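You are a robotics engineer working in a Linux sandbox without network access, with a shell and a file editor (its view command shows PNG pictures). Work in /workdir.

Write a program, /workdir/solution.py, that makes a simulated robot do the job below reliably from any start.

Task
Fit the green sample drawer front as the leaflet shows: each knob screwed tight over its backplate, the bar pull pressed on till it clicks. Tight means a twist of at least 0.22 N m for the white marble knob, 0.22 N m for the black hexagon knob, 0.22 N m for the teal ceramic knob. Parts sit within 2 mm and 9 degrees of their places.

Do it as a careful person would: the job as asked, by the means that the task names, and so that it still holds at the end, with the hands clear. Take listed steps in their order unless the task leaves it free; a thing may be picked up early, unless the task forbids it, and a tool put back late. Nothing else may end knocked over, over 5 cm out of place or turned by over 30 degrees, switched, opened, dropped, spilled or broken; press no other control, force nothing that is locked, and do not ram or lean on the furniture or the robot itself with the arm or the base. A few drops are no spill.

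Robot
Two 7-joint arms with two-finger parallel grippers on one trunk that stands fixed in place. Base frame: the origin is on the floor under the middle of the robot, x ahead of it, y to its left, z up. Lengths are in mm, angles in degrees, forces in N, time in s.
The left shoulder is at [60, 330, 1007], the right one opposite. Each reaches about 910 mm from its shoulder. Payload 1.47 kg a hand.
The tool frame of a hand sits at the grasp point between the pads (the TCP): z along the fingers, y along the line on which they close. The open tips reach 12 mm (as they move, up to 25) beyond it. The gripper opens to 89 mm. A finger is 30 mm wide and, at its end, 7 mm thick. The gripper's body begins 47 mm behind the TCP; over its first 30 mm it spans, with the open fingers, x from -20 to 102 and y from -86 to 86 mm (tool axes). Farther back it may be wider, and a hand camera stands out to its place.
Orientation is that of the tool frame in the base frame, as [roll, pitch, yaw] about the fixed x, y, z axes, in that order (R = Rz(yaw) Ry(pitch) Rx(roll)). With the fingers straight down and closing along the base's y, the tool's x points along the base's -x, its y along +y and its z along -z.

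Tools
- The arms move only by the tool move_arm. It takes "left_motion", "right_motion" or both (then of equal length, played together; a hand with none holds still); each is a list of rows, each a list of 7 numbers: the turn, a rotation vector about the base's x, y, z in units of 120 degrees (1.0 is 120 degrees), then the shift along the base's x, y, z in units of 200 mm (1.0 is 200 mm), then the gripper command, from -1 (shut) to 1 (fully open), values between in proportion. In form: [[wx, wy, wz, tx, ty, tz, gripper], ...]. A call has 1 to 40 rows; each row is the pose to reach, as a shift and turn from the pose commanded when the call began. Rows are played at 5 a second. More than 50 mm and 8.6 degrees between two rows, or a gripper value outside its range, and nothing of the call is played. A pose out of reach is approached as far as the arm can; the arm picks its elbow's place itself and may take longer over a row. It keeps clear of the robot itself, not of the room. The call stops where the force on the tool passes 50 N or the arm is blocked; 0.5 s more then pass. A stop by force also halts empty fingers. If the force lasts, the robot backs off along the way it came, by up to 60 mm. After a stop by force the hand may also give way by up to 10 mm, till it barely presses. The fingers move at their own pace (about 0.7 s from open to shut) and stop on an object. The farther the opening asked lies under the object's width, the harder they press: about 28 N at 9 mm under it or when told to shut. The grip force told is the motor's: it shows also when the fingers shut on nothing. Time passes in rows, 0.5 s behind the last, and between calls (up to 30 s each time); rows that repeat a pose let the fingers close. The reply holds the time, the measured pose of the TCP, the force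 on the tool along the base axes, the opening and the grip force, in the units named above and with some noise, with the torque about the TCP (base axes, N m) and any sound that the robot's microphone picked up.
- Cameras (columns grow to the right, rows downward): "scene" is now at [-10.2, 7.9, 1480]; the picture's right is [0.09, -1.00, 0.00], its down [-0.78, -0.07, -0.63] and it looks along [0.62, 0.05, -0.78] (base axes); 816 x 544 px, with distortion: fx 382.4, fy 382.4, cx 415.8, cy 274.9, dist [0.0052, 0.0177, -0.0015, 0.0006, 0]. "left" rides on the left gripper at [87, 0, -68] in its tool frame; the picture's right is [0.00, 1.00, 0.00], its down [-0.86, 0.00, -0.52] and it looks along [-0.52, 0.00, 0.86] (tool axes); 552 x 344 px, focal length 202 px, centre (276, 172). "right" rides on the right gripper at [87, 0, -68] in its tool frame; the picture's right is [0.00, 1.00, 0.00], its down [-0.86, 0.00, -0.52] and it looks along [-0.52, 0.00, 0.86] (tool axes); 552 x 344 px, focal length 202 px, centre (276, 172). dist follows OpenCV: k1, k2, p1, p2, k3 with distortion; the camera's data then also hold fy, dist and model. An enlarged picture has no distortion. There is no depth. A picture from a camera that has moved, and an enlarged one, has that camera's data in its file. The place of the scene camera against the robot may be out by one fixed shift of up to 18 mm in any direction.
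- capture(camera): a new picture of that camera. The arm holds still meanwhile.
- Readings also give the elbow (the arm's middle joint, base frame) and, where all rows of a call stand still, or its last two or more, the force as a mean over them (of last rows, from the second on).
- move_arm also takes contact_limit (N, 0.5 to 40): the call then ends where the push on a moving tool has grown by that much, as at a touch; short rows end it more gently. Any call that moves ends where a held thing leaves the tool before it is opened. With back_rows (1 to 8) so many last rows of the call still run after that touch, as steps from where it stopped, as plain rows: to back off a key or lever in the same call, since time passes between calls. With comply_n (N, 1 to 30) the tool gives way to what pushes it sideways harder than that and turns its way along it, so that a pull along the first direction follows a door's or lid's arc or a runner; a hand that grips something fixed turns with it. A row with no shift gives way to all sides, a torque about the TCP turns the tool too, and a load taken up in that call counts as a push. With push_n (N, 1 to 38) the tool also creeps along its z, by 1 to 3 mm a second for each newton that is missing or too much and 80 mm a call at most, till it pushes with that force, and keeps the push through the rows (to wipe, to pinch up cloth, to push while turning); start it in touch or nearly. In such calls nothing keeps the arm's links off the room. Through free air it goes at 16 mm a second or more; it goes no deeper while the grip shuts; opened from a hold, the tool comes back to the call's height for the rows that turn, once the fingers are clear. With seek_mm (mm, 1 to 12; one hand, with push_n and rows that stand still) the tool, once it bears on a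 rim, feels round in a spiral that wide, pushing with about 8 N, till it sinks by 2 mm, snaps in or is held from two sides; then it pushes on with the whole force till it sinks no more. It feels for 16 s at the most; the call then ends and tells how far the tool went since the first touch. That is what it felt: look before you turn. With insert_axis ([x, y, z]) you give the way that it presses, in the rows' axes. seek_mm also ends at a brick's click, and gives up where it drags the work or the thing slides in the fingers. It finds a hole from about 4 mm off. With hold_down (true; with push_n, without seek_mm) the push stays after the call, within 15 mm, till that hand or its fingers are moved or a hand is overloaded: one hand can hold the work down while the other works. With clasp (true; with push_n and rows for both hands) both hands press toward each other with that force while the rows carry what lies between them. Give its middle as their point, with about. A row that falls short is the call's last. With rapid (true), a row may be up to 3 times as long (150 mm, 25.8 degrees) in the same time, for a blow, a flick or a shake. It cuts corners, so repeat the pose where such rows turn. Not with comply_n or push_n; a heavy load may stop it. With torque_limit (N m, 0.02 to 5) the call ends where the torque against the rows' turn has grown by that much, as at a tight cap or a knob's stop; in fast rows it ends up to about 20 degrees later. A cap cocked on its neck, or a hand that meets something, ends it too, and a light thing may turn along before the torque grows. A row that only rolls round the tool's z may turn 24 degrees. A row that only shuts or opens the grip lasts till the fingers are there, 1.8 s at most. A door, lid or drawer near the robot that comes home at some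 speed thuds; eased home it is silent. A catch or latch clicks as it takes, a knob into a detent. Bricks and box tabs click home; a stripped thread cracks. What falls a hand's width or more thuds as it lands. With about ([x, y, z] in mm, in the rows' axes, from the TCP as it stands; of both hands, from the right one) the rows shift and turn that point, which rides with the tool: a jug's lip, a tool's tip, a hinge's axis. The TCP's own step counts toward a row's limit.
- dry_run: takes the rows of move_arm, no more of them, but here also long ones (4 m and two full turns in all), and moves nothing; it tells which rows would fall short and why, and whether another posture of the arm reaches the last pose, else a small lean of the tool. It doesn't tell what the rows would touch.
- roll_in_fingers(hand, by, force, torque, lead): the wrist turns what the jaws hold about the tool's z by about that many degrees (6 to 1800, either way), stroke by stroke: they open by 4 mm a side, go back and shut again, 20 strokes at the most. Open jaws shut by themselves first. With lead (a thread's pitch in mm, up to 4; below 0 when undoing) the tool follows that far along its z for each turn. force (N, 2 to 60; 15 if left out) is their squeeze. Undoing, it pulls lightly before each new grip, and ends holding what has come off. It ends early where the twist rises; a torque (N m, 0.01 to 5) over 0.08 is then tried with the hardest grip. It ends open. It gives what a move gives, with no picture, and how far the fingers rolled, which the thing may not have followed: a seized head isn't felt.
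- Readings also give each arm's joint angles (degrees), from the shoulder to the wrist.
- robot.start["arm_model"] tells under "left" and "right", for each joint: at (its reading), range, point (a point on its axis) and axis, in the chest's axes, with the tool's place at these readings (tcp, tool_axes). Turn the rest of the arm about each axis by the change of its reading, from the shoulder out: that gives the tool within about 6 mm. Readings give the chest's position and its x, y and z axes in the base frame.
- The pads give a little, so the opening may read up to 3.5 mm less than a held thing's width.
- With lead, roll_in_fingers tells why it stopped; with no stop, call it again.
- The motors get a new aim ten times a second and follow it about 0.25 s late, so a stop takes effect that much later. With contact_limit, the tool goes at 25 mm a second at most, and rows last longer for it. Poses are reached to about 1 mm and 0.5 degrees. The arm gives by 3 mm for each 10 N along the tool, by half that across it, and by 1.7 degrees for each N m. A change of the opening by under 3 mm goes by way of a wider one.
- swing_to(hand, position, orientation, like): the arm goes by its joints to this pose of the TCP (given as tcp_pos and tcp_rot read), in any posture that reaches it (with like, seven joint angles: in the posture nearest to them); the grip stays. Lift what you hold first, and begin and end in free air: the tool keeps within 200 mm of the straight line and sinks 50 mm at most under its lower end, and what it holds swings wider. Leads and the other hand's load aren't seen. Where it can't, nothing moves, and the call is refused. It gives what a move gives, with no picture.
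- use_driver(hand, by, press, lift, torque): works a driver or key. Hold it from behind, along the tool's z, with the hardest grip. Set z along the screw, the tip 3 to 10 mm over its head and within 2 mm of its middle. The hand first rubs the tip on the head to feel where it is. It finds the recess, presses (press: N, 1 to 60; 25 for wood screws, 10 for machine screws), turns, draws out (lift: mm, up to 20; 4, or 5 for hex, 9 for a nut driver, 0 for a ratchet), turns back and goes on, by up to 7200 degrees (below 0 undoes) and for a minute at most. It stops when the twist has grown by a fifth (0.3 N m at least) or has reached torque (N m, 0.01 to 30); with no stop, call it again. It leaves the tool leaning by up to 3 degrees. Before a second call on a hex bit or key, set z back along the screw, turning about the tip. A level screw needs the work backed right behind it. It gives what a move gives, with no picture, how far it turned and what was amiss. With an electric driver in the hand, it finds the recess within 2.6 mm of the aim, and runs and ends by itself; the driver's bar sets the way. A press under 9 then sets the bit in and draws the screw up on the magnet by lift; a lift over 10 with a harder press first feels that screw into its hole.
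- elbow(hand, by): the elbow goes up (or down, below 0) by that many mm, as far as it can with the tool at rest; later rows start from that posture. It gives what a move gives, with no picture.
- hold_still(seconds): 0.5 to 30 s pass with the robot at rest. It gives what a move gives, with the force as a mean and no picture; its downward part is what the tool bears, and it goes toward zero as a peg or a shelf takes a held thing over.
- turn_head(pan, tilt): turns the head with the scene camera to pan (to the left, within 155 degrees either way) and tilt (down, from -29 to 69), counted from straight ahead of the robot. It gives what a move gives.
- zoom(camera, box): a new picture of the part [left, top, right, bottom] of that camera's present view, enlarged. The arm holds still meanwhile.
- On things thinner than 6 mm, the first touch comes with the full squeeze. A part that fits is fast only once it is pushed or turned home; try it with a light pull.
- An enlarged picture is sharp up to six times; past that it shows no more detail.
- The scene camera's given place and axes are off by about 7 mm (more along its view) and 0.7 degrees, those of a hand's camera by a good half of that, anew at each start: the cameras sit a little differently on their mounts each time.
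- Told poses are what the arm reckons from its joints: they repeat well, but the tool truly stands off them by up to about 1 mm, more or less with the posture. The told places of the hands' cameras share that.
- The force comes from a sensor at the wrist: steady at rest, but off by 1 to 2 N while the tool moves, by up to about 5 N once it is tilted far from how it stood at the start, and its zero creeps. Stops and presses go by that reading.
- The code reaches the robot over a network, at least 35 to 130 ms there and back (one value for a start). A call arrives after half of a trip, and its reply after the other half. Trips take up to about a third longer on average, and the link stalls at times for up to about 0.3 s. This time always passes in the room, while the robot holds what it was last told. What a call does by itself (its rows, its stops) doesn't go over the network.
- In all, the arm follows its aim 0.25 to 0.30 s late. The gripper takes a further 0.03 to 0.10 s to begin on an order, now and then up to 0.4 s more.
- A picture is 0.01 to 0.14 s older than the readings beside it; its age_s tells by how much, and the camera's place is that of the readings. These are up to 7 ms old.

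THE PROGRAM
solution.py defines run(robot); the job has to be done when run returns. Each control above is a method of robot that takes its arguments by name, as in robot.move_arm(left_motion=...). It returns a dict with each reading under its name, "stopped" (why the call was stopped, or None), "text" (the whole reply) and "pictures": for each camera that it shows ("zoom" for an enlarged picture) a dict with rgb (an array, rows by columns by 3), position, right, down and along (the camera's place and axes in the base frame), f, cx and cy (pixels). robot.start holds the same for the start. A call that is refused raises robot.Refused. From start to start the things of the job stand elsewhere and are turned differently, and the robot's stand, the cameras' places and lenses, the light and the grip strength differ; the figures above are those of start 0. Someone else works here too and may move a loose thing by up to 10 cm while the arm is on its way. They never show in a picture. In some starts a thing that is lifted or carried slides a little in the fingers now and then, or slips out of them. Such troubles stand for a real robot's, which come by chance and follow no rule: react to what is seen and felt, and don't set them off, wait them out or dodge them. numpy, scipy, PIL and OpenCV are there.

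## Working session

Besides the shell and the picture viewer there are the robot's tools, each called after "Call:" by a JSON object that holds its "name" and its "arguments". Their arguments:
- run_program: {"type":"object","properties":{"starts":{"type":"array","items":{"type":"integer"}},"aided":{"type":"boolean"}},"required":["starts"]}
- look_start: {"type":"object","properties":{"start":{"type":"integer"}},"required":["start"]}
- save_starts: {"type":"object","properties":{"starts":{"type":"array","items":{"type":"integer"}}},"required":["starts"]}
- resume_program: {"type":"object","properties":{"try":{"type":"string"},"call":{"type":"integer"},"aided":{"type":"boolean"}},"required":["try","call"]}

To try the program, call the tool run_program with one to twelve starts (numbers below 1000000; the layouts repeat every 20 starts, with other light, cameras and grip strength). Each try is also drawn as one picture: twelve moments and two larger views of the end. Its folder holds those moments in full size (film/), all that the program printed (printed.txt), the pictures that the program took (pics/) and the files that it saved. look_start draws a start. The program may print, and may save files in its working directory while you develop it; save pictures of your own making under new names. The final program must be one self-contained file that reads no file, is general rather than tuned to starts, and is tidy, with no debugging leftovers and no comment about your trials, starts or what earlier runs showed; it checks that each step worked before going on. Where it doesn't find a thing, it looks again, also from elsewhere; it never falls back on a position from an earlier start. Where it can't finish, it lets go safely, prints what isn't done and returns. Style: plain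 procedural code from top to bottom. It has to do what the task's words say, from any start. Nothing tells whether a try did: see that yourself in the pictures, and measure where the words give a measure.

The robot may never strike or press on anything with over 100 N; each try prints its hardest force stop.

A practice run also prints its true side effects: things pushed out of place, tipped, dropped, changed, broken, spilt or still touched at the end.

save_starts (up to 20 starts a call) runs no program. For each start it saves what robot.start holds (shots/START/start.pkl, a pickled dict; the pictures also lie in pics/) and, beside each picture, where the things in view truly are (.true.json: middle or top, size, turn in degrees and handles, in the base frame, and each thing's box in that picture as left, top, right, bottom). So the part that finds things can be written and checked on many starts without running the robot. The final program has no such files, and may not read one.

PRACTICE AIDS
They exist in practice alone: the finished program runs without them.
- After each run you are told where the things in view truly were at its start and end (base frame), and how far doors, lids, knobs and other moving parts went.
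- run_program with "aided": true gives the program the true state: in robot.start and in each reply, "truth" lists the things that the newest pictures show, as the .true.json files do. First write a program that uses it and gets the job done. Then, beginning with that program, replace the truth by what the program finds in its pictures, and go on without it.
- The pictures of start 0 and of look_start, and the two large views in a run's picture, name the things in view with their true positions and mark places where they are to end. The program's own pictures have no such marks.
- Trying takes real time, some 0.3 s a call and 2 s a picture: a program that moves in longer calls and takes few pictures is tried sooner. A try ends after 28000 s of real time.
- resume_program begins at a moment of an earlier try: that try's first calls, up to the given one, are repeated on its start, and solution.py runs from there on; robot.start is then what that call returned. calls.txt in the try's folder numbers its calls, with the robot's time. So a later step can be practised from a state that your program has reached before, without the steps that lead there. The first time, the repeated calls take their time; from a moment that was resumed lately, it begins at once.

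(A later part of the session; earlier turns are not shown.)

```bash
cd /workdir && cat src/b_vision.py
```

```text
# ---------------------------------------------------------------- pictures

# Share of red, share of blue, their spread, and the range of brightness, where the table's is 1.
MATERIALS = {
    'brass': (0.445, 0.185, 0.045, 0.15, 1.5),
    'copper': (0.525, 0.18, 0.05, 0.12, 1.2),
    'nickel': (0.34, 0.325, 0.04, 0.2, 1.6),
    'white': (0.345, 0.323, 0.035, 0.36, 1.7),
    'black': (0.355, 0.305, 0.05, 0.0, 0.36),
    'teal': (0.22, 0.37, 0.09, 0.05, 1.2),
}


def table_colour(picture):
    """The colour that the grey table has in a wide picture of this camera."""
    rows, columns = picture['rgb'].shape[:2]
    pixels = picture['rgb'][rows // 5:-rows // 5:2, columns // 8:-columns // 8:2].reshape(-1, 3).astype(float)
    light = pixels.mean(1)
    grey = (np.ptp(pixels, axis=1) < 0.3 * light) & (light > np.percentile(light, 40))
    return np.median(pixels[grey] if grey.any() else pixels, axis=0)


def make_view(picture, white, mount=np.eye(4)):
    """A colour-balanced picture with its camera's pose; mount corrects the told pose."""
    pose = shift(*picture['position'])
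    axes = np.array([picture['right'], picture['down'], picture['along']], float).T
    pose[:3, :3] = Rotation.from_matrix(axes).as_matrix()
    return dict(pose=pose @ mount, f=picture['f'], centre=np.array([picture['cx'], picture['cy']]) - 0.5,
                image=(picture['rgb'] / white).astype(np.float32),
                covered=np.zeros(picture['rgb'].shape[:2], np.uint8))


def project(view, points):
    local = (np.asarray(points, float) - view['pose'][:3, 3]) @ view['pose'][:3, :3]
    return view['f'] * local[..., :2] / np.maximum(local[..., 2:], 1) + view['centre']


def on_level(view, pixels, z):
    """Where the rays of these pixels meet the height z."""
    flat = (np.asarray(pixels, float) - view['centre']) / view['f']
    rays = np.concatenate([flat, np.ones_like(flat[..., :1])], -1) @ view['pose'][:3, :3].T
    eye = view['pose'][:3, 3]
    return eye + rays * (z - eye[2]) / np.minimum(rays[..., 2:], -1e-3)


def in_picture(view, pixels, margin=3):
    return ((pixels > margin) & (pixels < np.array(view['image'].shape[1::-1]) - 1 - margin)).all(-1)


def cover(view, corners):
    """A copy of the view in which no part is sought where this convex solid shows."""
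    hull = cv2.convexHull(project(view, corners).clip(-5000, 5000).astype(np.int32))
    return dict(view, covered=cv2.fillConvexPoly(view['covered'].copy(), hull, 1))


def sample(image, pixels):
    """The values of an image at a two-dimensional array of pixel positions."""
    pixels = pixels.astype(np.float32)
    return cv2.remap(image, pixels[..., 0], pixels[..., 1], cv2.INTER_LINEAR, borderMode=cv2.BORDER_REPLICATE)


def blur(image, sigma):
    return cv2.GaussianBlur(image, (0, 0), sigma)


def likeness(image, material):
    """How much each pixel looks like the material, from 0 to 1."""
    red, blue, spread, dark, bright = MATERIALS[material]
    light = image.mean(-1)
    shares = (image + 0.01) / (3 * light[..., None] + 0.03)
    hue = np.exp(-0.5 * (np.hypot(shares[..., 0] - red, shares[..., 2] - blue) / spread) ** 4)
    return hue * np.clip(1 + (light - dark) / 0.1, 0, 1) * np.clip(1 + (bright - light) / 0.15, 0, 1)


def edge_tensor(image, sigma):
    """The products xx, xy and yy of the colour gradients. Hue counts for more than shade."""
    light = image.mean(2, keepdims=True)
    features = blur(np.dstack([np.log(light + 0.15), 2.5 * (image - light) / (light + 0.25)]), sigma)
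    dx, dy = (cv2.Sobel(features, cv2.CV_32F, *order, scale=1 / 8) for order in ((1, 0), (0, 1)))
    return np.dstack([(dx * dx).sum(2), (dx * dy).sum(2), (dy * dy).sum(2)])


def across(view, points, tangents):
    """The pixels of points on edges, and the unit normals of the edges in the picture."""
    pixels = project(view, points)
    normals = (project(view, points + 0.1 * tangents) - pixels)[:, ::-1] * (1, -1)
    return pixels, normals / (np.linalg.norm(normals, axis=1, keepdims=True) + 1e-9)


def along_loop(loop, step):
    """Evenly spaced points on a closed line, with their directions."""
    sides = np.roll(loop, -1, 0) - loop
    lengths = np.linalg.norm(sides, axis=1) + 1e-9
    ends = np.cumsum(lengths)
    places = np.arange(step / 2, ends[-1], step)
    k = np.searchsorted(ends, places)
    directions = sides[k] / lengths[k, None]
    return loop[k] + directions * (places - ends[k] + lengths[k])[:, None], directions


# ---------------------------------------------------------------- the drawer front and the cameras

def green_patches(view):
    """The outlines of the dark green things in a picture, largest first."""
    image = blur(view['image'], 1.2)
    green = (image[..., 1] > 1.13 * image[..., 0]) & (image.mean(2) < 0.45)
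    green = cv2.morphologyEx(green.astype(np.uint8), cv2.MORPH_CLOSE, np.ones((7, 7), np.uint8))
    contours = cv2.findContours(green, cv2.RETR_EXTERNAL, cv2.CHAIN_APPROX_SIMPLE)[0]
    return [cv2.convexHull(c)[:, 0] for c in sorted(contours, key=cv2.contourArea, reverse=True)[:12]]


def guess_front(view):
    """A rough pose of the drawer front from its green patch, whose size tells the distance."""
    eye = view['pose'][:3, 3]
    for patch in green_patches(view)[:3]:
        flat = on_level(view, patch, eye[2] - 1000)[:, :2] - eye[:2]
        middle, (short, long), yaw = cv2.minAreaRect(flat.astype(np.float32))
        if short > long:
            short, long, yaw = long, short, yaw + 90
        if 1.5 * short < long < 2.4 * short and 250 < long < 900:
            scale = 2 * FRONT[1] / long
            return shift(*(eye + scale * np.array([*middle, -1000]))) @ turn(z=wrap(yaw, 180))
    return None


def find_leaflet(views, front):
    """The pose of the leaflet's foot, from the two dark pictures at its lower edge, or None."""
    table = front[2, 3] - FRONT_HEIGHT
    for view in views:
        moments = [cv2.moments(patch) for patch in green_patches(view)]
        spots = [(m['m10'] / m['m00'], m['m01'] / m['m00']) for m in moments if 2500 < m['m00'] < 20000]
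        for pair in itertools.permutations(spots, 2):
            right, left = (on_level(view, spot, table + z) for spot, z in zip(pair, LEAFLET_PICTURES[:, 2]))
            printed = LEAFLET_PICTURES[1] - LEAFLET_PICTURES[0]
            yaw = np.degrees(np.arctan2(*(left - right)[1::-1]) - np.arctan2(*printed[1::-1]))
            if abs(np.linalg.norm(left - right) - np.linalg.norm(printed)) < 12 and abs(wrap(yaw)) < 70:
                return shift(*(left + right) / 2) @ turn(z=yaw) @ shift(*-LEAFLET_PICTURES.mean(0))
    return None


def gold_ridges(view):
    image = view['image']
    gold = image[..., 0] - 0.5 * image[..., 2]
    return np.maximum(blur(gold, 0.9) - blur(gold, 2.5), 0) * (blur(image[..., 1] - image[..., 0], 4) > 0.02)


def border_points():
    corners = np.array([(1, 1, 0), (-1, 1, 0), (-1, -1, 0), (1, -1, 0)]) * np.append(BORDER, 0)
    return along_loop(corners, 5.0)


def snap_front(view, front):
    """The shift of the drawer front, up to 30 mm, that lays its border best on the picture."""
    ridges = blur(np.minimum(gold_ridges(view), 0.06), 1.5)
    shifts = block(*[np.arange(-30, 31, 3.0)] * 3)
    pixels = project(view, apply(front, border_points()[0][::2]) + shifts[:, None])
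    return shift(*shifts[(sample(ridges, pixels) * in_picture(view, pixels)).sum(1).argmax()]) @ front


def fit_border(views, front, front_play, mount_play, reaches=(14, 8, 4, 2, 2)):
    """Fits the front's pose and the camera's mount to the gold border in these views.

    The plays tell how far each may be off: x, y, z and yaw; three shifts and three turns.
    Returns both, or None if the border isn't there."""
    points, tangents = border_points()
    plays = np.array([*front_play, *mount_play], float)
    ridges = [gold_ridges(view) for view in views]

    def unpack(values):
        mount = shift(*values[4:7]) @ turn(*values[7:])
        return (shift(*values[:3]) @ front @ turn(z=values[3]), mount,
                [dict(view, pose=view['pose'] @ mount) for view in views])

    def misses(scaled):
        pose, _, corrected = unpack(scaled * plays)
        return np.concatenate([((project(view, apply(pose, points[good])) - found) * normals).sum(1)
                               for view, (good, found, normals) in zip(corrected, matches)] + [0.5 * scaled])

    scaled = np.zeros(10)
    for reach in reaches:
        pose, _, corrected = unpack(scaled * plays)
        steps = np.linspace(-reach, reach, 20 * reach + 1)
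        matches = []
        for view, ridge in zip(corrected, ridges):
            pixels, normals = across(view, apply(pose, points), tangents @ pose[:3, :3].T)
            values = sample(ridge, pixels[:, None] + steps[:, None] * normals[:, None])
            best = ndimage.gaussian_filter1d(values, 5).argmax(1)
            good = (values.max(1) > 0.025) & (abs(steps[best]) < reach) & in_picture(view, pixels, 5)
            matches.append((good, (pixels + steps[best, None] * normals)[good], normals[good]))
        fit = least_squares(misses, scaled, loss='soft_l1', f_scale=0.3, max_nfev=30)
        scaled = fit.x
    if (abs(fit.fun) < 0.7).sum() < 50 * len(views):
        return None
    return unpack(scaled * plays)[:2]


# ---------------------------------------------------------------- finding parts

def outline(part, pose, eye, step):
    """Points on the edges of a part that show from the eye, and their directions."""
    eye = apply(inverse(pose), eye)
    basis = np.linalg.svd(eye[None])[2]
    loops = []
    for k, (_, corners) in enumerate(part['solids']):
        rays = (corners - eye) @ basis.T
        hull = cv2.convexHull((rays[:, 1:] / rays[:, :1]).astype(np.float32), returnPoints=False)
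        points, directions = along_loop(corners[hull[:, 0]], step)
        shown = np.ones(len(points), bool)
        for faces in part['faces'][:k] + part['faces'][k + 1:]:
            slopes = (eye - points) @ faces[:, :3].T + 1e-9
            meets = (0.15 - points @ faces[:, :3].T - faces[:, 3]) / slopes
            shown &= np.where(slopes < 0, meets, 0).max(1).clip(0) > np.where(slopes > 0, meets, 1).min(1)
        loops.append((points[shown], directions[shown]))
    loops += [along_loop(line, step) for line in (part['lines'] if eye[2] > 0 else part['lines'][:1])]
    points, directions = (np.vstack(column) for column in zip(*loops))
    return apply(pose, points), directions @ pose[:3, :3].T


def paint(part, pose, eye, to_pixels, shape):
    """A mask for each material of a part as it shows from the eye."""
    canvas = np.zeros(shape, np.uint8)
    materials = sorted({material for material, _ in part['solids']})
    solids = [(material, apply(pose, corners)) for material, corners in part['solids']]
    for material, corners in sorted(solids, key=lambda solid: -np.linalg.norm(solid[1].mean(0) - eye)):
        hull = cv2.convexHull(to_pixels(corners).round().astype(np.int32))
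        cv2.fillConvexPoly(canvas, hull, materials.index(material) + 1)
    return {material: canvas == k + 1 for k, material in enumerate(materials)}


def middle(part, pose):
    return apply(pose, (0, 0, part['height'] / 2))


def resting(part, attitude, x, y, level):
    """The pose of a part in this attitude whose middle is over (x, y) and which lies on the level."""
    centre = middle(part, attitude)
    return shift(x - centre[0], y - centre[1], level - apply(attitude, part['corners'])[:, 2].min()) @ attitude


def attitudes(part, tilts):
    """The ways in which a part can lie at these tilts, in steps fine enough for a search."""
    step = 6 if part['radius'] > 30 else 15
    for tilt in tilts:
        if tilt % 180 == 0:
            yield from (turn(z=yaw) @ turn(y=tilt) for yaw in range(0, part['period'] or 1, step))
        else:
            yield from (turn(z=yaw) @ turn(y=tilt) for yaw in range(0, 360, step))


def match_tile(view, part, tilts, x, y, level, half):
    """For each attitude, the best place of a part within a square on one level, with its score."""
    cell = 1.25
    eye = view['pose'][:3, 3]
    z = level + min(part['height'] / 2, 14)
    body = int((part['radius'] + part['height'] * 0.6 + 4) / cell)
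    span = int(half / cell) + 1
    grid = np.arange(-body - span, body + span + 1) * cell
    pixels = project(view, np.dstack([*np.meshgrid(x + grid, y + grid), np.full((len(grid),) * 2, z)]))
    inside = in_picture(view, pixels) & (sample(view['covered'], pixels) == 0)
    if not inside[body:-body, body:-body].any():
        return []
    image = sample(blur(view['image'], max(0.3, 0.4 * cell * view['f'] / np.linalg.norm(eye - (x, y, z)))), pixels)
    xx, xy, yy = blur(edge_tensor(image, 0.5), 0.7).transpose(2, 0, 1)
    edges = np.dstack([xx - yy, 2 * xy]) * (inside / (xx + yy + 0.035 ** 2))[..., None]
    materials = sorted({material for material, _ in part['solids']})
    layers = np.dstack([edges] + [likeness(image, m) * inside for m in materials]).astype(np.float32)
    evidence = blur(layers[..., 2:].max(2), 3) * blur(np.hypot(layers[..., 0], layers[..., 1]), 6)
    if evidence[body:-body, body:-body].max() < 0.04:
        return []

    def to_cells(points):
        return ((eye + (points - eye) * (z - eye[2]) / (points[:, 2:] - eye[2]))[:, :2] - (x, y)) / cell + body

    found = []
    for attitude in attitudes(part, tilts):
        pose = resting(part, attitude, x, y, level)
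        points, directions = outline(part, pose, eye, 1.5)
        cells = to_cells(points)
        angles = 2 * np.arctan2(*(to_cells(points + directions) - cells).T[::-1])
        columns, rows = cells.round().astype(int).clip(0, 2 * body).T
        template = np.zeros((2 * body + 1, 2 * body + 1, layers.shape[2]), np.float32)
        np.add.at(template[..., :2], (rows, columns), -np.c_[np.cos(angles), np.sin(angles)] / len(points))
        masks = np.dstack(list(paint(part, pose, eye, to_cells, template.shape[:2]).values()))
        template[..., 2:] = masks / masks.sum()
        _, score, _, (column, row) = cv2.minMaxLoc(cv2.matchTemplate(layers, template, cv2.TM_CCORR))
        found.append((score, shift((column - span) * cell, (row - span) * cell) @ pose))
    return found


def refine(view, part, pose, play, axes=np.eye(3)):
    """Fits a part's outline to the edges in a picture. Returns a score from 0 to 1 and the pose.

    play tells how far the given pose may be off: three shifts and three turns in the given axes."""
    if 'edges' not in view:
        view['edges'] = edge_tensor(view['image'], 1.0)
    eye, start, centre = view['pose'][:3, 3], pose, middle(part, pose)
    scale = view['f'] / max((centre - eye) @ view['pose'][:3, 2], 20)
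    values = np.zeros(6)
    for reach in (4.0, 3.0, 2.2, 1.5, 1.0, 0.8, 0.8, 0.8):
        points, directions = outline(part, pose, eye, 1.0)
        pixels, normals = across(view, points, directions)
        steps = np.linspace(-1, 1, 41) * max(reach * scale, 1.5)
        xx, xy, yy = sample(view['edges'], pixels[:, None] + steps[:, None] * normals[:, None]).transpose(2, 0, 1)
        nx, ny = normals.T[:, :, None]
        strength = np.sqrt(np.maximum(2 * (xx * nx * nx + 2 * xy * nx * ny + yy * ny * ny) - 1.3 * (xx + yy), 0))
        peaks = (strength[:, 1:-1] >= strength[:, :-2]) & (strength[:, 1:-1] > strength[:, 2:])
        clarity = strength[:, 1:-1] / (strength[:, 1:-1] + 0.025) * peaks
        best = (clarity * np.exp(-(steps[1:-1] / steps[-1]) ** 2)).argmax(1)
        shown = in_picture(view, pixels)
        weights = clarity[np.arange(len(best)), best] * shown
        pulls = np.stack([((project(view, points + e) - pixels) * normals).sum(1) for e in np.eye(3)], 1)
        jacobian = np.c_[pulls @ axes, np.radians(np.cross(points - middle(part, pose), pulls) @ axes)] * play
        gaps = steps[best + 1] + jacobian @ values
        for _ in range(4):
            near = 1 / (1 + ((gaps - jacobian @ values) / (0.35 * steps[-1])) ** 2)
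            weighted = jacobian.T * weights ** 2 * near / (0.35 * steps[-1]) ** 2 / 4
            values = np.linalg.solve(weighted @ jacobian + np.eye(6), weighted @ gaps)
        offset = values * play
        pose = shift(*(centre + axes @ offset[:3])) @ turn(*axes @ offset[3:]) @ shift(*-centre) @ start
    close = np.exp(-((gaps - jacobian @ values) / max(0.8 * scale, 1.3)) ** 2)
    score = (np.clip((weights - 0.15) / 0.4, 0, 1) * close).mean()
    masks = paint(part, pose, eye, lambda corners: project(view, corners), view['image'].shape[:2])
    area = sum(mask.sum() for mask in masks.values()) + 1
    for material, mask in masks.items():
        if mask.any():
            score *= min(1, 0.02 + 1.25 * likeness(view['image'][mask], material).mean()) ** np.sqrt(mask.sum() / area)
    return score, pose


def search(view, part, tilts, spots):
    """The best match of a part in these squares (x, y, level, half size): its score and pose.
    In doubt, a part is taken to be upright."""
    found = sorted((match for spot in spots for match in match_tile(view, part, tilts, *spot)),
                   key=lambda match: -match[0])
    tried = []
    for score, pose in found:
        if len(tried) < 8 and score > 0.75 and all(not alike(part, pose, other, 4, 20) for _, other in tried):
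            flat = abs(pose[2, 2]) > 0.99
            tried.append(refine(view, part, pose, (5, 5, 0.5, 3, 3, 10) if flat else (5, 5, 2, 12, 12, 12)))
    tried = [(score * (1 if tilt_of(pose) < 20 else 0.87), pose) for score, pose in tried]
    return max(tried, key=lambda match: match[0], default=(0.0, None))


def offsets(part, pose, other):
    """How far a part's two poses lie apart: the shift of its foot, the tilt and the turn."""
    between = inverse(other) @ pose
    return between[:3, 3], tilt_of(between), wrap(yaw_of(between), part['period']) if part['period'] else 0.0


def alike(part, pose, other, distance, angle):
    gap, tilt, yaw = offsets(part, pose, other)
    return np.linalg.norm(gap) < distance and tilt < angle and abs(yaw) < angle
```

```bash
cd /workdir && cat src/c_robot.py
```

```text
# ---------------------------------------------------------------- the robot

# A hand's pose is kept here with its z toward the wrist and its x toward the camera, so that an
# unturned pose has the fingers straight down.
FLIP = turn(x=180)
SIDES = {'left': 1, 'right': -1}
SHOULDER = np.array([60.0, 330.0, 1007.0])
WRIST, REACH = 245.0, 716.0             # the wrist behind the grasp point, and its reach from the shoulder
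FULL_OPENING = 89.0
PARKED = np.array([340.0, 430.0, 1120.0])
LOOK_HEIGHT = 55.0


class Unfinished(Exception):
    """The job cannot go on."""


def call(job, control, **arguments):
    reply = getattr(job['robot'], control)(**arguments)
    job['readings'].update(reply)
    return reply


def hand_pose(job, hand):
    pose = shift(*job['readings'][hand + '_tcp_pos'])
    pose[:3, :3] = Rotation.from_euler('xyz', job['readings'][hand + '_tcp_rot'], degrees=True).as_matrix()
    return pose @ FLIP


def tip_length(opening):
    """How far the fingertips reach past the grasp point."""
    return np.interp(opening, (0, 15, 25, 35, 45, 55, 70, 89), (24.8, 25.2, 25, 24.4, 23.5, 22.1, 18.6, 12))


def open_width(width):
    return min(width + (14 if width > 38 else 18), FULL_OPENING)


def bearing(hand, pose):
    return np.degrees(np.arctan2(pose[1, 3] - SIDES[hand] * SHOULDER[1], pose[0, 3] - SHOULDER[0]))


def turn_vector(pose):
    return Rotation.from_matrix(pose[:3, :3]).as_rotvec(degrees=True)


def way(hand, start, end, step, turn_step=7.0):
    """Poses on the straight way between two; the hand turns through the side away from the shoulder."""
    ends = []
    for pose in (start, end):
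        yaw = bearing(hand, pose) + wrap(yaw_of(pose) - bearing(hand, pose))
        ends.append(np.r_[pose[:3, 3], yaw, turn_vector(turn(z=-yaw) @ pose)])
    change = ends[1] - ends[0]
    count = int(max(np.linalg.norm(change[:3]) / step, np.linalg.norm(change[3:]) / turn_step)) + 1
    return [shift(*v[:3]) @ turn(z=v[3]) @ turn(*v[4:]) for v in np.linspace(*ends, count + 1)[1:]]


def rows_for(job, hand, poses):
    start = hand_pose(job, hand)
    grip = job['opening'][hand] / FULL_OPENING * 2 - 1
    rows = [[*turn_vector(pose @ inverse(start)) / 120, *(pose - start)[:3, 3] / 200, grip] for pose in poses]
    return {hand + '_motion': np.array(rows).tolist()}


def move(job, hand, target, step=40.0, **options):
    """Moves a hand straight to a pose. Returns why it was stopped, or None."""
    poses = way(hand, hand_pose(job, hand), target, step)
    for chunk in np.array_split(poses, (len(poses) - 1) // 24 + 1):
        stopped = call(job, 'move_arm', **rows_for(job, hand, chunk), **options)['stopped']
        if stopped:
            return stopped
    return None


def stand(job, hand, rows, **options):
    return call(job, 'move_arm', **rows_for(job, hand, [hand_pose(job, hand)] * rows), **options)


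def set_fingers(job, hand, opening):
    job['opening'][hand] = opening
    if abs(job['readings'][hand + '_opening'] - opening) > 1.5:
        stand(job, hand, 3)


def rise(job, hand, by):
    return move(job, hand, shift(z=by) @ hand_pose(job, hand), 15)


def strain(hand, pose):
    """How awkward a pose is for an arm; infinite where it is out of the question."""
    shoulder = SHOULDER * (1, SIDES[hand], 1)
    distance = np.linalg.norm(apply(pose, (0, 0, WRIST)) - shoulder)
    yaw = wrap(yaw_of(pose) - bearing(hand, pose))
    pitch, roll = np.degrees([np.arctan2(-pose[2, 0], pose[2, 2]), np.arcsin(np.clip(pose[2, 1], -1, 1))])
    if not (280 < distance < REACH and abs(yaw) < 160 and -71 < pitch < 37 and abs(roll) < 32):
        return np.inf
    return (pitch / 15) ** 2 + (roll / 8) ** 2 + (yaw / 70) ** 2 + max(distance - 680, 0) / 15


def can_follow(job, hand, stations):
    """Whether the arm can go through these poses from where it is."""
    stations = [hand_pose(job, hand)] + stations
    poses = [pose for leg in zip(stations, stations[1:]) for pose in way(hand, *leg, 300, 45)]
    return 'fall short' not in job['robot'].dry_run(**rows_for(job, hand, poses))['text']


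def swing_home(job, hand):
    """Takes an arm by its joints to its parking place, in a posture that suits work on the table."""
    goal = dict(hand=hand, position=(PARKED * (1, SIDES[hand], 1)).tolist(), orientation=[180.0, 0.0, 0.0])
    try:
        call(job, 'swing_to', like=[-20, -20, 0, 110, 0, 90, -20 * SIDES[hand]], **goal)
    except job['robot'].Refused:
        call(job, 'swing_to', **goal)


def park(job, hand):
    place = shift(*PARKED * (1, SIDES[hand], 1))
    if np.linalg.norm((hand_pose(job, hand) - place)[:3, 3]) > 30:
        rise(job, hand, max(0, job['table'] + 150 - hand_pose(job, hand)[2, 3]))
        travel(job, hand, place)


def use_hand(job, hand):
    park(job, 'left' if hand == 'right' else 'right')


# ---------------------------------------------------------------- keeping clear of things

MAP_CORNER, MAP_CELL, MAP_SHAPE = np.array([0.0, -900.0]), 2.0, (900, 700)


def leaflet_slice(job, height, margin):
    """The corners of the leaflet and its stand at one height."""
    near = height * np.tan(np.radians(LEAFLET_LEAN)) - margin
    side = LEAFLET_HALF_WIDTH + margin
    return apply(job['leaflet'], block((near, LEAFLET_DEPTH), (-side, side), (height,)))


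def relief(job, margin, without=None):
    """A map of how high things stand on the table, each widened by the margin."""
    front, table = job['front']['scene'], job['table']
    solids = [apply(front, block(*np.c_[-FRONT, FRONT], (0,))),
              apply(front, block(*np.c_[-FRONT - JIG_WIDTH, FRONT + JIG_WIDTH], (JIG_HEIGHT - FRONT_HEIGHT,)))]
    solids += [apply(front @ shift(STUD_X, y), lathe([(5, STUD_HEIGHT)], 8)) for y in (-STUD_Y, 0, STUD_Y)]
    solids += [apply(front @ shift(PIN_X, y), lathe([(3, PIN_HEIGHT)], 8)) for y in (-PIN_Y, PIN_Y)]
    solids += [lathe([(55, table + RACK_BASE)], 8) + (x, y, 0) for x, y in job['rack']]
    solids += [apply(pose, corners) for name, pose in job['poses'].items() if name != without
               for _, corners in PARTS[name]['solids']]
    if job['leaflet'] is not None:
        solids += [leaflet_slice(job, height, 8) for height in np.arange(5, LEAFLET_HEIGHT + 10, 8)]
    heights = np.full(MAP_SHAPE, table, np.float32)
    for corners in sorted(solids, key=lambda corners: corners[:, 2].max()):
        cells = ((corners[:, :2] - MAP_CORNER) / MAP_CELL).round().astype(np.int32)
        cv2.fillConvexPoly(heights, cv2.convexHull(cells), corners[:, 2].max())
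    size = 2 * int(margin / MAP_CELL) + 1
    return cv2.dilate(heights, cv2.getStructuringElement(cv2.MORPH_ELLIPSE, (size, size)))


def height_at(heights, points):
    cells = ((points[..., :2] - MAP_CORNER) / MAP_CELL).round().astype(int).clip(0, np.array(MAP_SHAPE[::-1]) - 1)
    return heights[cells[..., 1], cells[..., 0]]


def clearance(heights, pose, points):
    points = apply(pose, points)
    return (points[:, 2] - height_at(heights, points)).min()


def filled(xs, ys, zs, step):
    return block(*[np.linspace(low, high, int((high - low) / step) + 2) for low, high in (xs, ys, zs)])


@functools.lru_cache(None)
def hand_shape(narrow, wide):
    """Points that fill a hand whose fingers move between two openings."""
    tip = -tip_length(narrow)
    half = np.vstack([filled((-15, 15), (narrow / 2, wide / 2 + 7), (tip, tip + 17), 6),
                      filled((-15, 15), (narrow / 2, wide / 2 + 16), (tip + 17, tip + 47), 10),
                      filled((-20, 20), (0, wide / 2 + 42), (tip + 47, 77), 16),
                      filled((20, 104), (0, 28), (47, 120), 20),
                      filled((-50, 50), (0, 50), (85, 300), 30)])
    return np.vstack([half, half * (1, -1, 1)])


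@functools.lru_cache(None)
def part_shape(name):
    """The corners of a part, and points on the lines between some of them."""
    corners = [c[::max(1, len(c) // 25)] for _, c in PARTS[name]['solids']]
    between = [a + (a[::-1] - a) * share for a in corners for share in np.arange(0.1, 0.55, 0.1)]
    return np.vstack([PARTS[name]['corners'], *between])


def travel(job, hand, target):
    """Takes a hand to a pose over all that is in the way. A load is carried low and slowly."""
    name, held = job['held'].get(hand, (None, None))
    opening = round(job['readings'][hand + '_opening'])
    shape = hand_shape(opening, opening)
    if name:
        shape = np.vstack([shape, apply(held, part_shape(name))])
    heights = np.maximum(relief(job, 10, name), job['table'] + TALLEST_PART)
    start = hand_pose(job, hand)
    safe = max(pose[2, 3] - clearance(heights, pose, shape) for pose in [start] + way(hand, start, target, 8))
    safe += 7 if name else 15
    for station in [shift(z=max(0, safe - pose[2, 3])) @ pose for pose in (start, target)] + [target]:
        if np.abs(station - hand_pose(job, hand)).max() > 1.0 or station is target:
            stopped = move(job, hand, station, 18 if name else 40)
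            if stopped or (name and not holds(job, hand)):
                return False
    return np.linalg.norm((hand_pose(job, hand) - target)[:3, 3]) < 4


def holds(job, hand):
    return job['readings'][hand + '_opening'] > 8


# ---------------------------------------------------------------- looking

def take_view(job, camera):
    """A wide picture of a camera. The first one also tells its colour cast and where it sits."""
    picture = call(job, 'capture', camera=camera)['pictures'][camera]
    if camera not in job['cameras']:
        view = make_view(picture, 1.0)
        carrier = hand_pose(job, camera) if camera in SIDES else np.eye(4)
        job['cameras'][camera] = dict(view, pose=inverse(carrier) @ view['pose'], mount=np.eye(4),
                                      white=table_colour(picture))
    return make_view(picture, job['cameras'][camera]['white'], job['cameras'][camera]['mount'])


def zoom_view(job, camera, point, half):
    """An enlarged picture that shows at least this much to all sides of a point."""
    lens = job['cameras'][camera]
    carrier = hand_pose(job, camera) if camera in SIDES else np.eye(4)
    wide = dict(lens, pose=carrier @ lens['pose'] @ lens['mount'])
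    size = np.array(lens['image'].shape[1::-1], float)
    depth = max(apply(inverse(wide['pose']), point)[2], 30)
    reach = size * np.clip(half * lens['f'] / depth / size[1], 1 / 12, 0.49)
    centre = np.clip(project(wide, point), reach, size - reach)
    picture = call(job, 'zoom', camera=camera, box=[*map(float, centre - reach), *map(float, centre + reach)])
    return make_view(picture['pictures']['zoom'], lens['white'], lens['mount'])


def find_front(job):
    """Finds the drawer front with the head, which then stays as it is. Returns a close view of it."""
    for pan, tilt in ((0, 48), (25, 52), (-25, 52), (0, 62), (0, 35)):
        call(job, 'turn_head', pan=pan, tilt=tilt)
        job['cameras'].pop('scene', None)
        front = guess_front(take_view(job, 'scene'))
        if front is not None:
            view = zoom_view(job, 'scene', front[:3, 3], 220)
            fit = fit_border([view], snap_front(view, front), (20, 20, 20, 5), [1e-3] * 6)
            if fit:
                job['front']['scene'], job['table'] = fit[0], fit[0][2, 3] - FRONT_HEIGHT
                job['leaflet'] = find_leaflet(table_views(job), fit[0])
                return view
    raise Unfinished('the drawer front was not found')


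def feel_front(job, hand, front):
    """The height of the drawer front's face, by a light touch of the shut fingertips."""
    spot = front @ shift(-35, SIDES[hand] * STUD_Y, tip_length(0))
    set_fingers(job, hand, 0)
    travel(job, hand, shift(z=22) @ spot)
    touched = move(job, hand, shift(z=-20) @ spot, 2.5, contact_limit=3)
    rise(job, hand, 4)
    touched = touched and move(job, hand, shift(z=-8) @ hand_pose(job, hand), 0.6, contact_limit=2)
    height = hand_pose(job, hand)[2, 3] - tip_length(0)
    rise(job, hand, 50)
    return height if touched else None


def calibrate_hand(job, hand):
    """Finds how a hand's camera is mounted and where that arm has the drawer front."""
    use_hand(job, hand)
    side, front = SIDES[hand], job['front']['scene']
    for height in (115, 145):
        views = []
        set_fingers(job, hand, FULL_OPENING)
        for x, y, z, yaw in ((-60, 30, 0, 0), (-60, 30, 0, -100), (-30, 150, -15, -90),
                             (-30, 150, -15, 0), (-90, 150, -30, 60), (-90, 30, -30, 60)):
            travel(job, hand, front @ shift(x, side * y, height + z) @ turn(z=side * yaw))
            views.append(take_view(job, hand))
        fit = fit_border(views, snap_front(views[0], front), (20, 20, 20, 3), (0.3, 0.3, 0.3, 0.7, 0.7, 0.7))
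        face = fit and feel_front(job, hand, fit[0])
        fit = face and fit_border(views, shift(z=face - fit[0][2, 3]) @ fit[0], (20, 20, 1e-3, 3),
                                  (5, 5, 5, 0.7, 0.7, 0.7))
        if fit:
            job['front'][hand], job['cameras'][hand]['mount'] = fit
            return
    raise Unfinished(f'the {hand} hand could not make out the drawer front')


def calibrate_head(job, view, front):
    """Corrects the scene camera's place so that it has the drawer front where a hand found it."""
    correction = front @ inverse(job['front']['scene'])
    mount = inverse(view['pose']) @ correction @ view['pose']
    fit = fit_border([dict(view, pose=view['pose'] @ mount)], front, [1e-3] * 4, (10, 10, 10, 0.7, 0.7, 0.7))
    job['cameras']['scene']['mount'] = mount @ fit[1] if fit else mount
    job['front']['scene'], job['table'] = front, front[2, 3] - FRONT_HEIGHT
    if job['leaflet'] is not None:
        job['leaflet'] = correction @ job['leaflet']


def table_views(job):
    """Three views of the head: the middle of the table, its left and its right."""
    return [zoom_view(job, 'scene', apply(job['front']['scene'], (40, y, 0)), 240) for y in (0, 380, -380)]


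def levels_at(job, name, point, margin):
    """The heights on which a part may lie within the margin of a point, the likeliest of them first."""
    outside = (abs(apply(inverse(job['front']['scene']), point)[:2]) - FRONT).max()
    beside = [job['table'] + RACK_HEIGHT] * (PARTS[name]['kind'] == 'plate') + [job['table']]
    return beside * int(outside > -margin), [job['table'] + FRONT_HEIGHT] * int(outside < margin)


def scan(job, view, name, tilts, centres, half):
    """The best match of a part in squares around these points, leaving out places known to mislead."""
    if job['leaflet'] is not None:
        side = LEAFLET_HALF_WIDTH + 3
        view = cover(view, apply(job['leaflet'] @ turn(y=LEAFLET_LEAN), block((0,), (-side, side), (0, 300))))
    for place in job['misleading'][name]:
        view = cover(view, place + block(*[(-15, 15)] * 3))
    spots = [(*centre[:2], levels[0], half) for centre in centres
             for levels in levels_at(job, name, centre, half + 15) if levels]
    return search(view, PARTS[name], tilts, spots)


def survey(job):
    """Looks over the table with the head and notes roughly where each loose part lies."""
    for hand in SIDES:
        park(job, hand)
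    front, views = job['front']['scene'], table_views(job)
    leaflet = find_leaflet(views, front)
    job['leaflet'] = job['leaflet'] if leaflet is None else leaflet
    strips = [[apply(front, (x, middle_y + y, 0)) for x in (-220, -30, 160, 350) for y in (-95, 95)]
              for middle_y in (0, 380, -380)]
    for name in [name for name in PARTS if name not in job['fitted']]:
        part, last = PARTS[name], job['poses'].pop(name, None)
        tilts = part['rests'][:1] if part['kind'] == 'plate' else part['rests']
        rounds = [(tilts[:1], strips, 95), (part['rests'][1:], strips, 95)]
        if last is not None:
            rounds.insert(0, (tilts, [[middle(part, last)]] * 3, 40))
        best = (0.28, None)
        for tilts, centres, half in rounds:
            found = [scan(job, view, name, tilts, strip, half) for view, strip in zip(views, centres)]
            best = max([best] + found, key=lambda match: match[0])
            if best[0] > 0.5:
                break
        if best[1] is not None:
            job['poses'][name] = best[1]


def sweep(job, name):
    """Looks for a part from above with the hands' cameras, all over the table."""
    front, heights = job['front']['scene'], relief(job, 20)
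    for hand, y, x in itertools.product(SIDES, (40, 240, 440), (-150, 20, 120)):
        station = front @ shift(x, SIDES[hand] * y, 150)
        if strain(hand, station) < np.inf and clearance(heights, station, hand_shape(89, 89)) > 20:
            use_hand(job, hand)
            set_fingers(job, hand, FULL_OPENING)
            travel(job, hand, station)
            centres = apply(station, block((-100, 0, 100), (-100, 0, 100), (-170,)))
            score, pose = scan(job, take_view(job, hand), name, PARTS[name]['rests'], centres, 52)
            if score > 0.5:
                job['poses'][name] = pose
                return


def locate(job, name):
    survey(job)
    if name not in job['poses']:
        job['misleading'][name] = []
        sweep(job, name)
    if name not in job['poses']:
        raise Unfinished(f'the {name} is nowhere to be seen')


def look_at(job, hands, name):
    """Measures a part from close by with the camera of one of these hands. Returns that hand, or
    None if the part isn't where it was thought to be."""
    part, expected, heights = PARTS[name], job['poses'][name], relief(job, 10)
    centre, stations = middle(part, expected), []
    for hand, yaw, back, up in itertools.product(hands, range(-120, 121, 30), (0, 40, 80, 120), (75, 110)):
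        station = shift(*centre) @ turn(z=yaw) @ shift(-back, 0, up + 0.3 * part['radius'])
        if clearance(heights, station, hand_shape(FULL_OPENING, FULL_OPENING)) > 15:
            stations.append((strain(hand, station) + back / 30 + up / 20, hand, station))
    cost, hand, station = min(stations, key=lambda entry: entry[0], default=(np.inf, None, None))
    if cost < np.inf:
        use_hand(job, hand)
        set_fingers(job, hand, FULL_OPENING)
        travel(job, hand, station)
        view = zoom_view(job, hand, centre, part['radius'] + 30)
        spots = [(*centre[:2], level, 30) for levels in levels_at(job, name, centre, 45) for level in levels]
        lying = search(view, part, part['rests'], spots)
        perched = [refine(view, part, pose, (5, 5, 6, 15, 15, 15)) for pose in (expected, lying[1]) if pose is not None]
        score, pose = max([lying] + [(0.85 * score, pose) for score, pose in perched], key=lambda match: match[0])
        if score > 0.5:
            job['poses'][name] = pose
            return hand
    job['misleading'][name].append(centre)
    return None


def look_in_hand(job, hand):
    """Measures how the part lies between the fingers. False if it cannot be made out there."""
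    name, held = job['held'][hand]
    part, tool = PARTS[name], hand_pose(job, hand)
    view = zoom_view(job, hand, middle(part, tool @ held), part['radius'] + 8)
    best = (0.0, None)
    for x, z in ((0, 0), (0, -4), (-5, 0), (5, 0), (0, -8)):
        fit = refine(view, part, tool @ shift(x, 0, z) @ held, (3, 0.4, 2, 1.5, 4, 1.5), tool[:3, :3])
        best = max(best, fit, key=lambda match: match[0])
        if best[0] > 0.75:
            break
    if best[0] > 0.45:
        job['held'][hand] = name, inverse(tool) @ best[1]
    return best[0] > 0.45
```

```bash
cd /workdir && cat src/d_job.py
```

```text
# ---------------------------------------------------------------- planning a hold

def seat_of(job, hand, name):
    return job['front'][hand] @ PARTS[name]['seat']


def possible_holds(name, pose):
    """All holds on a part as it lies that an arm could take, the easiest first."""
    part, found = PARTS[name], []
    for grip, lean in itertools.product(part['grips'], range(-180, 180, 5)):
        frame = grip['frame'] @ turn(y=lean)
        if (pose @ frame)[2, 2] < 0.7:
            continue
        for hand in SIDES:
            for share, slide in itertools.product((1, 0.55, 0.2), (0, -6, 6, -12, 12)):
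                tool = frame @ shift(slide, 0, tip_length(grip['width']) - share * grip['depth'])
                cost = strain(hand, shift(z=LOOK_HEIGHT) @ pose @ tool)
                if cost == np.inf:
                    break
                cost += (lean / 35) ** 2 + 5 * (1 - share) + abs(slide) / 4 + 3 * grip['spare']
                found.append(dict(grip, hand=hand, lean=lean, tool=tool, cost=cost + 3 * (grip['width'] > 60)))
    return sorted(found, key=lambda hold: hold['cost'])


def hold_is_clear(name, pose, hold, heights):
    """Whether the open fingers come down round a part without meeting it or anything else."""
    narrow, wide = hold['width'], open_width(hold['width'])
    fingers = apply(hold['tool'], hand_shape(wide, wide))
    if any(((fingers @ faces[:, :3].T + faces[:, 3]).max(1) < 1).any() for faces in PARTS[name]['faces']):
        return False
    return clearance(heights, pose @ hold['tool'], hand_shape(narrow, wide)) > -0.3


def seat_places(job, name, hold, heights):
    """The hand's poses that put a part, held in this way, into its seat, with their costs."""
    if hold['lean'] or hold['spare']:
        return []
    part, hand = PARTS[name], hold['hand']
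    seat = seat_of(job, hand, name) @ turn(z=THREAD_EXTRA_TURN * (part['kind'] == 'knob'))
    shape = hand_shape(hold['width'], open_width(hold['width']))
    places = [seat @ turn(z=yaw) @ hold['tool'] for yaw in range(0, 360, part['period'] or 30)]
    return [(strain(hand, shift(z=30) @ place), place) for place in places if clearance(heights, place, shape) > -2]


def free_spots(job, name, heights):
    """Level spots where a part can be put down for a new hold, with their costs."""
    part, front = PARTS[name], job['front']['scene']
    fitters = [hand for hand in SIDES if strain(hand, seat_of(job, hand, name) @ shift(z=60)) < np.inf]
    spots = []
    for x, y in itertools.product((-25, -45, -145), range(-140, 141, 20)):
        spot = front @ shift(x, y, 0 if abs(x) < FRONT[0] else -FRONT_HEIGHT)
        footprint = apply(spot, filled((-30, 30), (-part['radius'] - 12, part['radius'] + 12), (0, 0), 5))
        cost = min([strain(hand, spot @ shift(z=90)) for hand in fitters], default=np.inf)
        if cost < np.inf and abs(height_at(heights, footprint) - spot[2, 3]).max() < 1:
            distance = np.linalg.norm((spot - front @ part['seat'])[:2, 3])
            spots.append((cost + distance / 200 + 2 * (abs(x) > FRONT[0]), spot))
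    return sorted(spots, key=lambda spot: spot[0])


def spare_places(name, hold, heights, spots, tilts):
    """The hand's poses that put a part down on a free spot at one of these tilts, with their costs."""
    part, hand = PARTS[name], hold['hand']
    shape = hand_shape(hold['width'], open_width(hold['width']))
    places = []
    for tilt in [tilt for tilt in tilts if -71 < wrap(hold['lean'] + tilt) < 37]:
        for (cost, spot), yaw in itertools.product(spots, (0, -40, 40, -90, 90)):
            attitude = turn(z=yaw) @ turn(y=hold['lean'] + tilt) @ inverse(hold['tool'])
            pose = resting(part, attitude, *spot[:3, 3])
            place = pose @ hold['tool']
            cost += strain(hand, shift(z=30) @ place) - pose[0, 2]
            if cost == np.inf or (tilt_of(pose) > 5) != (tilt != 0) or np.ptp(apply(pose, part['corners'])[:, 2]) > 80:
                continue
            drop = max(0, 0.5 - clearance(heights, place, shape))
            if drop < (16 if part['kind'] == 'bar' else 2) and clearance(heights, pose, part_shape(name)) > -1:
                places.append((cost + drop / 4, shift(z=drop) @ place))
    return places


def make_plan(job, name):
    """Chooses a hold and where it takes the part: into its seat if that can be done, else upright
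    onto a free spot, else, for a toppled part, onto its side there. None if nothing can be done."""
    part, pose = PARTS[name], job['poses'][name]
    holds_by_cost = possible_holds(name, pose)
    roomy, tight = relief(job, 7, name), relief(job, 2, name)
    spots = free_spots(job, name, tight)
    aside = 75 if part['kind'] == 'plate' else 90
    goals = [None, (0,)] + [(-aside, aside)] * int(tilt_of(pose) > 45)
    for tilts, heights in itertools.product(goals, (roomy, tight)):
        plans = []
        for hold in holds_by_cost:
            if len(plans) >= 8:
                break
            if hold_is_clear(name, pose, hold, heights):
                places = (spare_places(name, hold, tight, spots, tilts) if tilts
                          else seat_places(job, name, hold, tight))
                plans += [dict(hold, place=place, seats=not tilts, cost=hold['cost'] + cost)
                          for cost, place in sorted(places, key=lambda place: place[0])[:2] if cost < np.inf]
        for plan in sorted(plans, key=lambda plan: plan['cost']):
            take = pose @ plan['tool']
            over = shift(z=LOOK_HEIGHT) @ take
            if can_follow(job, plan['hand'], [over, take, over, shift(z=30) @ plan['place'], plan['place']]):
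                return plan
    return None


# ---------------------------------------------------------------- taking and putting down

def approach(job, name):
    """Looks at a part with the hand that is to take it. Returns the plan for it, or None."""
    hands = list(SIDES)
    for _ in range(3):
        hand = look_at(job, hands, name)
        plan = hand and make_plan(job, name)
        if plan is None or plan['hand'] == hand:
            return plan
        hands = [plan['hand']]
    return None


def take(job, name, plan):
    """Closes the fingers on a part. False if they meet something on the way or close on nothing."""
    hand, part, pose = plan['hand'], PARTS[name], job['poses'][name]
    target = pose @ plan['tool']
    tips = apply(target, hand_shape(plan['width'], plan['width']))[:, 2].min()
    set_fingers(job, hand, open_width(plan['width']))
    above = apply(pose, part['corners'])[:, 2].max() + 6 - tips
    if travel(job, hand, shift(z=above) @ target):
        move(job, hand, target, 4, contact_limit=5)
        if np.linalg.norm((hand_pose(job, hand) - target)[:3, 3]) < 2.5:
            set_fingers(job, hand, 0)
            if abs(job['readings'][hand + '_opening'] - plan['width'] + 1) < 4:
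                held = inverse(hand_pose(job, hand)) @ pose
                job['held'][hand] = name, shift(y=inverse(plan['tool'])[1, 3] - held[1, 3]) @ held
                job['misleading'][name] = []
                return True
            set_fingers(job, hand, open_width(plan['width']))
    rise(job, hand, LOOK_HEIGHT)
    return False


def let_go(job, hand):
    """Opens the fingers, notes where the part then is and lifts the hand clear of it."""
    name, held = job['held'].pop(hand)
    job['poses'][name] = hand_pose(job, hand) @ held
    set_fingers(job, hand, open_width(max(job['readings'][hand + '_opening'], 14)))
    rise(job, hand, LOOK_HEIGHT)


def put_down(job, name, plan):
    """Carries a part to a free spot and sets it down gently. False if it is lost on the way."""
    hand, pose = plan['hand'], plan['place'] @ inverse(plan['tool'])
    arrived = travel(job, hand, shift(z=12) @ plan['place'])
    if arrived:
        look_in_hand(job, hand)
        held = job['held'][hand][1]
        place = plan['place'] if abs(plan['lean']) > 55 else pose @ inverse(held)
        sunk = apply(pose, part_shape(name))[:, 2].min() - apply(place @ held, part_shape(name))[:, 2].min()
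        move(job, hand, shift(z=sunk + 5) @ place, 10)
        move(job, hand, shift(z=sunk - 2.5) @ place, 1.2, contact_limit=3)
    kept = holds(job, hand)
    let_go(job, hand)
    return arrived and kept


# ---------------------------------------------------------------- fitting

def foot_height(job, hand):
    """How high the foot of the held part is over the drawer front."""
    return (inverse(job['front'][hand]) @ hand_pose(job, hand) @ job['held'][hand][1])[2, 3]


def line_up(job, hand, pose):
    """Brings the held part to a pose, as closely as the arm can."""
    target = pose @ inverse(job['held'][hand][1])
    for _ in range(2):
        move(job, hand, target, 10)
        if np.linalg.norm((hand_pose(job, hand) - target)[:2, 3]) < 0.6:
            break


def insert(job, name, plan):
    """Carries a part over its stud or pins and lowers it onto them. False if it doesn't go on."""
    hand, kind = plan['hand'], PARTS[name]['kind']
    on_face = plan['place'] @ inverse(plan['tool']) @ shift(z=-PARTS[name]['seat'][2, 3])
    top = PIN_HEIGHT if kind == 'bar' else STUD_HEIGHT
    bottom = {'plate': 0, 'knob': PARTS[name]['seat'][2, 3] + THREAD_LENGTH, 'bar': 1}[kind]
    if not travel(job, hand, on_face @ shift(z=STUD_HEIGHT + 7) @ inverse(job['held'][hand][1])):
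        return False
    for attempt in range(3):
        look_in_hand(job, hand)
        line_up(job, hand, on_face @ shift(z=top + 3))
        move(job, hand, shift(z=bottom - 3 - foot_height(job, hand)) @ hand_pose(job, hand), 1.5, contact_limit=6)
        if attempt and holds(job, hand) and foot_height(job, hand) > bottom + 2:
            stand(job, hand, 5, push_n=8, seek_mm=4)
        if not holds(job, hand):
            return False
        if foot_height(job, hand) < bottom + 2:
            return True
        rise(job, hand, top + 7 - foot_height(job, hand))
    return False


def in_seat(job, hand, name):
    """Looks whether a part sits in its place."""
    part, seat = PARTS[name], seat_of(job, hand, name)
    set_fingers(job, hand, FULL_OPENING)
    view = zoom_view(job, hand, middle(part, seat), part['radius'] + 15)
    starts = [seat @ turn(z=yaw) for yaw in ((0, 20, 40) if part['period'] == 60 else (0,))] + [job['poses'][name]]
    play = (2, 2, 3, 1, 1, 15) if part['kind'] == 'knob' else (3, 3, 4, 8, 8, 8)
    score, pose = max((refine(view, part, start, play) for start in starts), key=lambda match: match[0])
    gap, tilt, yaw = offsets(part, pose, seat)
    if score > 0.5:
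        job['poses'][name] = pose
    return score > 0.5 and np.hypot(*gap[:2]) < 2 and abs(gap[2]) < 2.5 and tilt < 5 and (
        abs(yaw) < 7 or part['kind'] == 'knob')


def screw_tight(job, name, plan):
    """Turns a knob that sits on its stud until the twist reaches the tightening torque."""
    hand, seat = plan['hand'], seat_of(job, plan['hand'], name)
    job['poses'][name] = hand_pose(job, hand) @ job['held'].pop(hand)[1]
    set_fingers(job, hand, plan['width'] + 12)
    pad_height = PARTS[name]['grips'][0]['frame'][2, 3] - plan['depth'] + tip_length(plan['width'])
    turned, tight = 0, False
    while not tight and turned < 360 * (THREAD_LENGTH / THREAD_LEAD + 4):
        left_to_go = max(THREAD_LENGTH - THREAD_LEAD * turned / 360, 0)
        yaw = yaw_of(hand_pose(job, hand))
        move(job, hand, shift(*apply(seat, (0, 0, left_to_go + pad_height))) @ turn(z=yaw), 5, contact_limit=8)
        reply = call(job, 'roll_in_fingers', hand=hand, by=840, lead=THREAD_LEAD, torque=TIGHTENING_TORQUE)
        tight = 'rose to the torque' in reply['text']
        turned += 840
    set_fingers(job, hand, open_width(plan['width']))
    rise(job, hand, LOOK_HEIGHT)
    return tight


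def heard_click(reply):
    return any(word in str(reply.get('heard')) for word in ('snap', 'click'))


def press_home(job, name, plan):
    """Presses the bar pull on until it clicks, and tries it with a light pull."""
    hand = plan['hand']
    stand(job, hand, 8, push_n=15)
    for presses in range(3):
        pose = hand_pose(job, hand)
        fast = move(job, hand, shift(z=5) @ pose, 0.6, contact_limit=5) and holds(job, hand)
        move(job, hand, pose, 2, contact_limit=10)
        if fast or presses == 2:
            break
        set_fingers(job, hand, open_width(plan['width']))
        rise(job, hand, 20)
        set_fingers(job, hand, 0)
        top = plan['place'] @ shift(z=2 * plan['depth'] - 1)
        for x in (0, -PIN_Y, PIN_Y):
            move(job, hand, top @ shift(x, 0, 7), 15)
            move(job, hand, top @ shift(x, 0, -2), 1.5, contact_limit=5)
            stand(job, hand, 8, push_n=25 + 10 * presses)
            rise(job, hand, 10)
        set_fingers(job, hand, open_width(plan['width']))
        move(job, hand, top @ shift(z=7), 15)
        move(job, hand, plan['place'], 4, contact_limit=5)
        set_fingers(job, hand, 0)
    let_go(job, hand)
    return bool(fast)


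def fasten(job, name, plan):
    """Makes a part that is on its stud or pins fast, lets go of it and checks its seat."""
    kind = PARTS[name]['kind']
    if kind == 'plate':
        let_go(job, plan['hand'])
    fast = kind == 'plate' or (screw_tight if kind == 'knob' else press_home)(job, name, plan)
    return in_seat(job, plan['hand'], name) and fast


def give_back(job, name, plan):
    """Puts a part that is still in the hand down on a free spot."""
    heights = relief(job, 2, name)
    places = spare_places(name, plan, heights, free_spots(job, name, heights), (0,))
    if holds(job, plan['hand']) and places:
        put_down(job, name, dict(plan, place=min(places, key=lambda place: place[0])[1]))
    else:
        let_go(job, plan['hand'])


def fit_part(job, name):
    """Fits one part, by way of a free spot where it needs another hold or the other hand."""
    known = name in job['poses']
    for _ in range(14):
        if not known:
            locate(job, name)
        plan = approach(job, name)
        known = plan is not None and take(job, name, plan)
        if not known:
            continue
        if not plan['seats']:
            known = put_down(job, name, plan)
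        elif alike(PARTS[name], job['poses'][name], plan['place'] @ inverse(plan['tool']), 8, 181) \
                and PARTS[name]['kind'] != 'plate' or insert(job, name, plan):
            if fasten(job, name, plan):
                job['fitted'].append(name)
                return
        else:
            known = holds(job, plan['hand'])
            give_back(job, name, plan)
    raise Unfinished(f'the {name} would not go into its place')


def run(robot):
    job = dict(robot=robot, readings=dict(robot.start), opening=dict.fromkeys(SIDES, FULL_OPENING),
               cameras={}, front={}, table=None, leaflet=None, rack=[], poses={}, held={}, fitted=[],
               misleading={name: [] for name in PARTS})
    try:
        for hand in SIDES:
            swing_home(job, hand)
        view = find_front(job)
        for hand in SIDES:
            calibrate_hand(job, hand)
        calibrate_head(job, view, job['front']['right'])
        survey(job)
        job['rack'] = [pose[:2, 3] for name, pose in job['poses'].items() if PARTS[name]['kind'] == 'plate']
        for name in PARTS:
            fit_part(job, name)
            print('Fitted:', name)
    except (Unfinished, robot.Refused) as trouble:
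        print('Stopped:', trouble)
        print('Not done:', ', '.join(name for name in PARTS if name not in job['fitted']))
    for hand in list(job['held']):
        let_go(job, hand)
    if job['table'] is not None:
        for hand in SIDES:
            park(job, hand)
```

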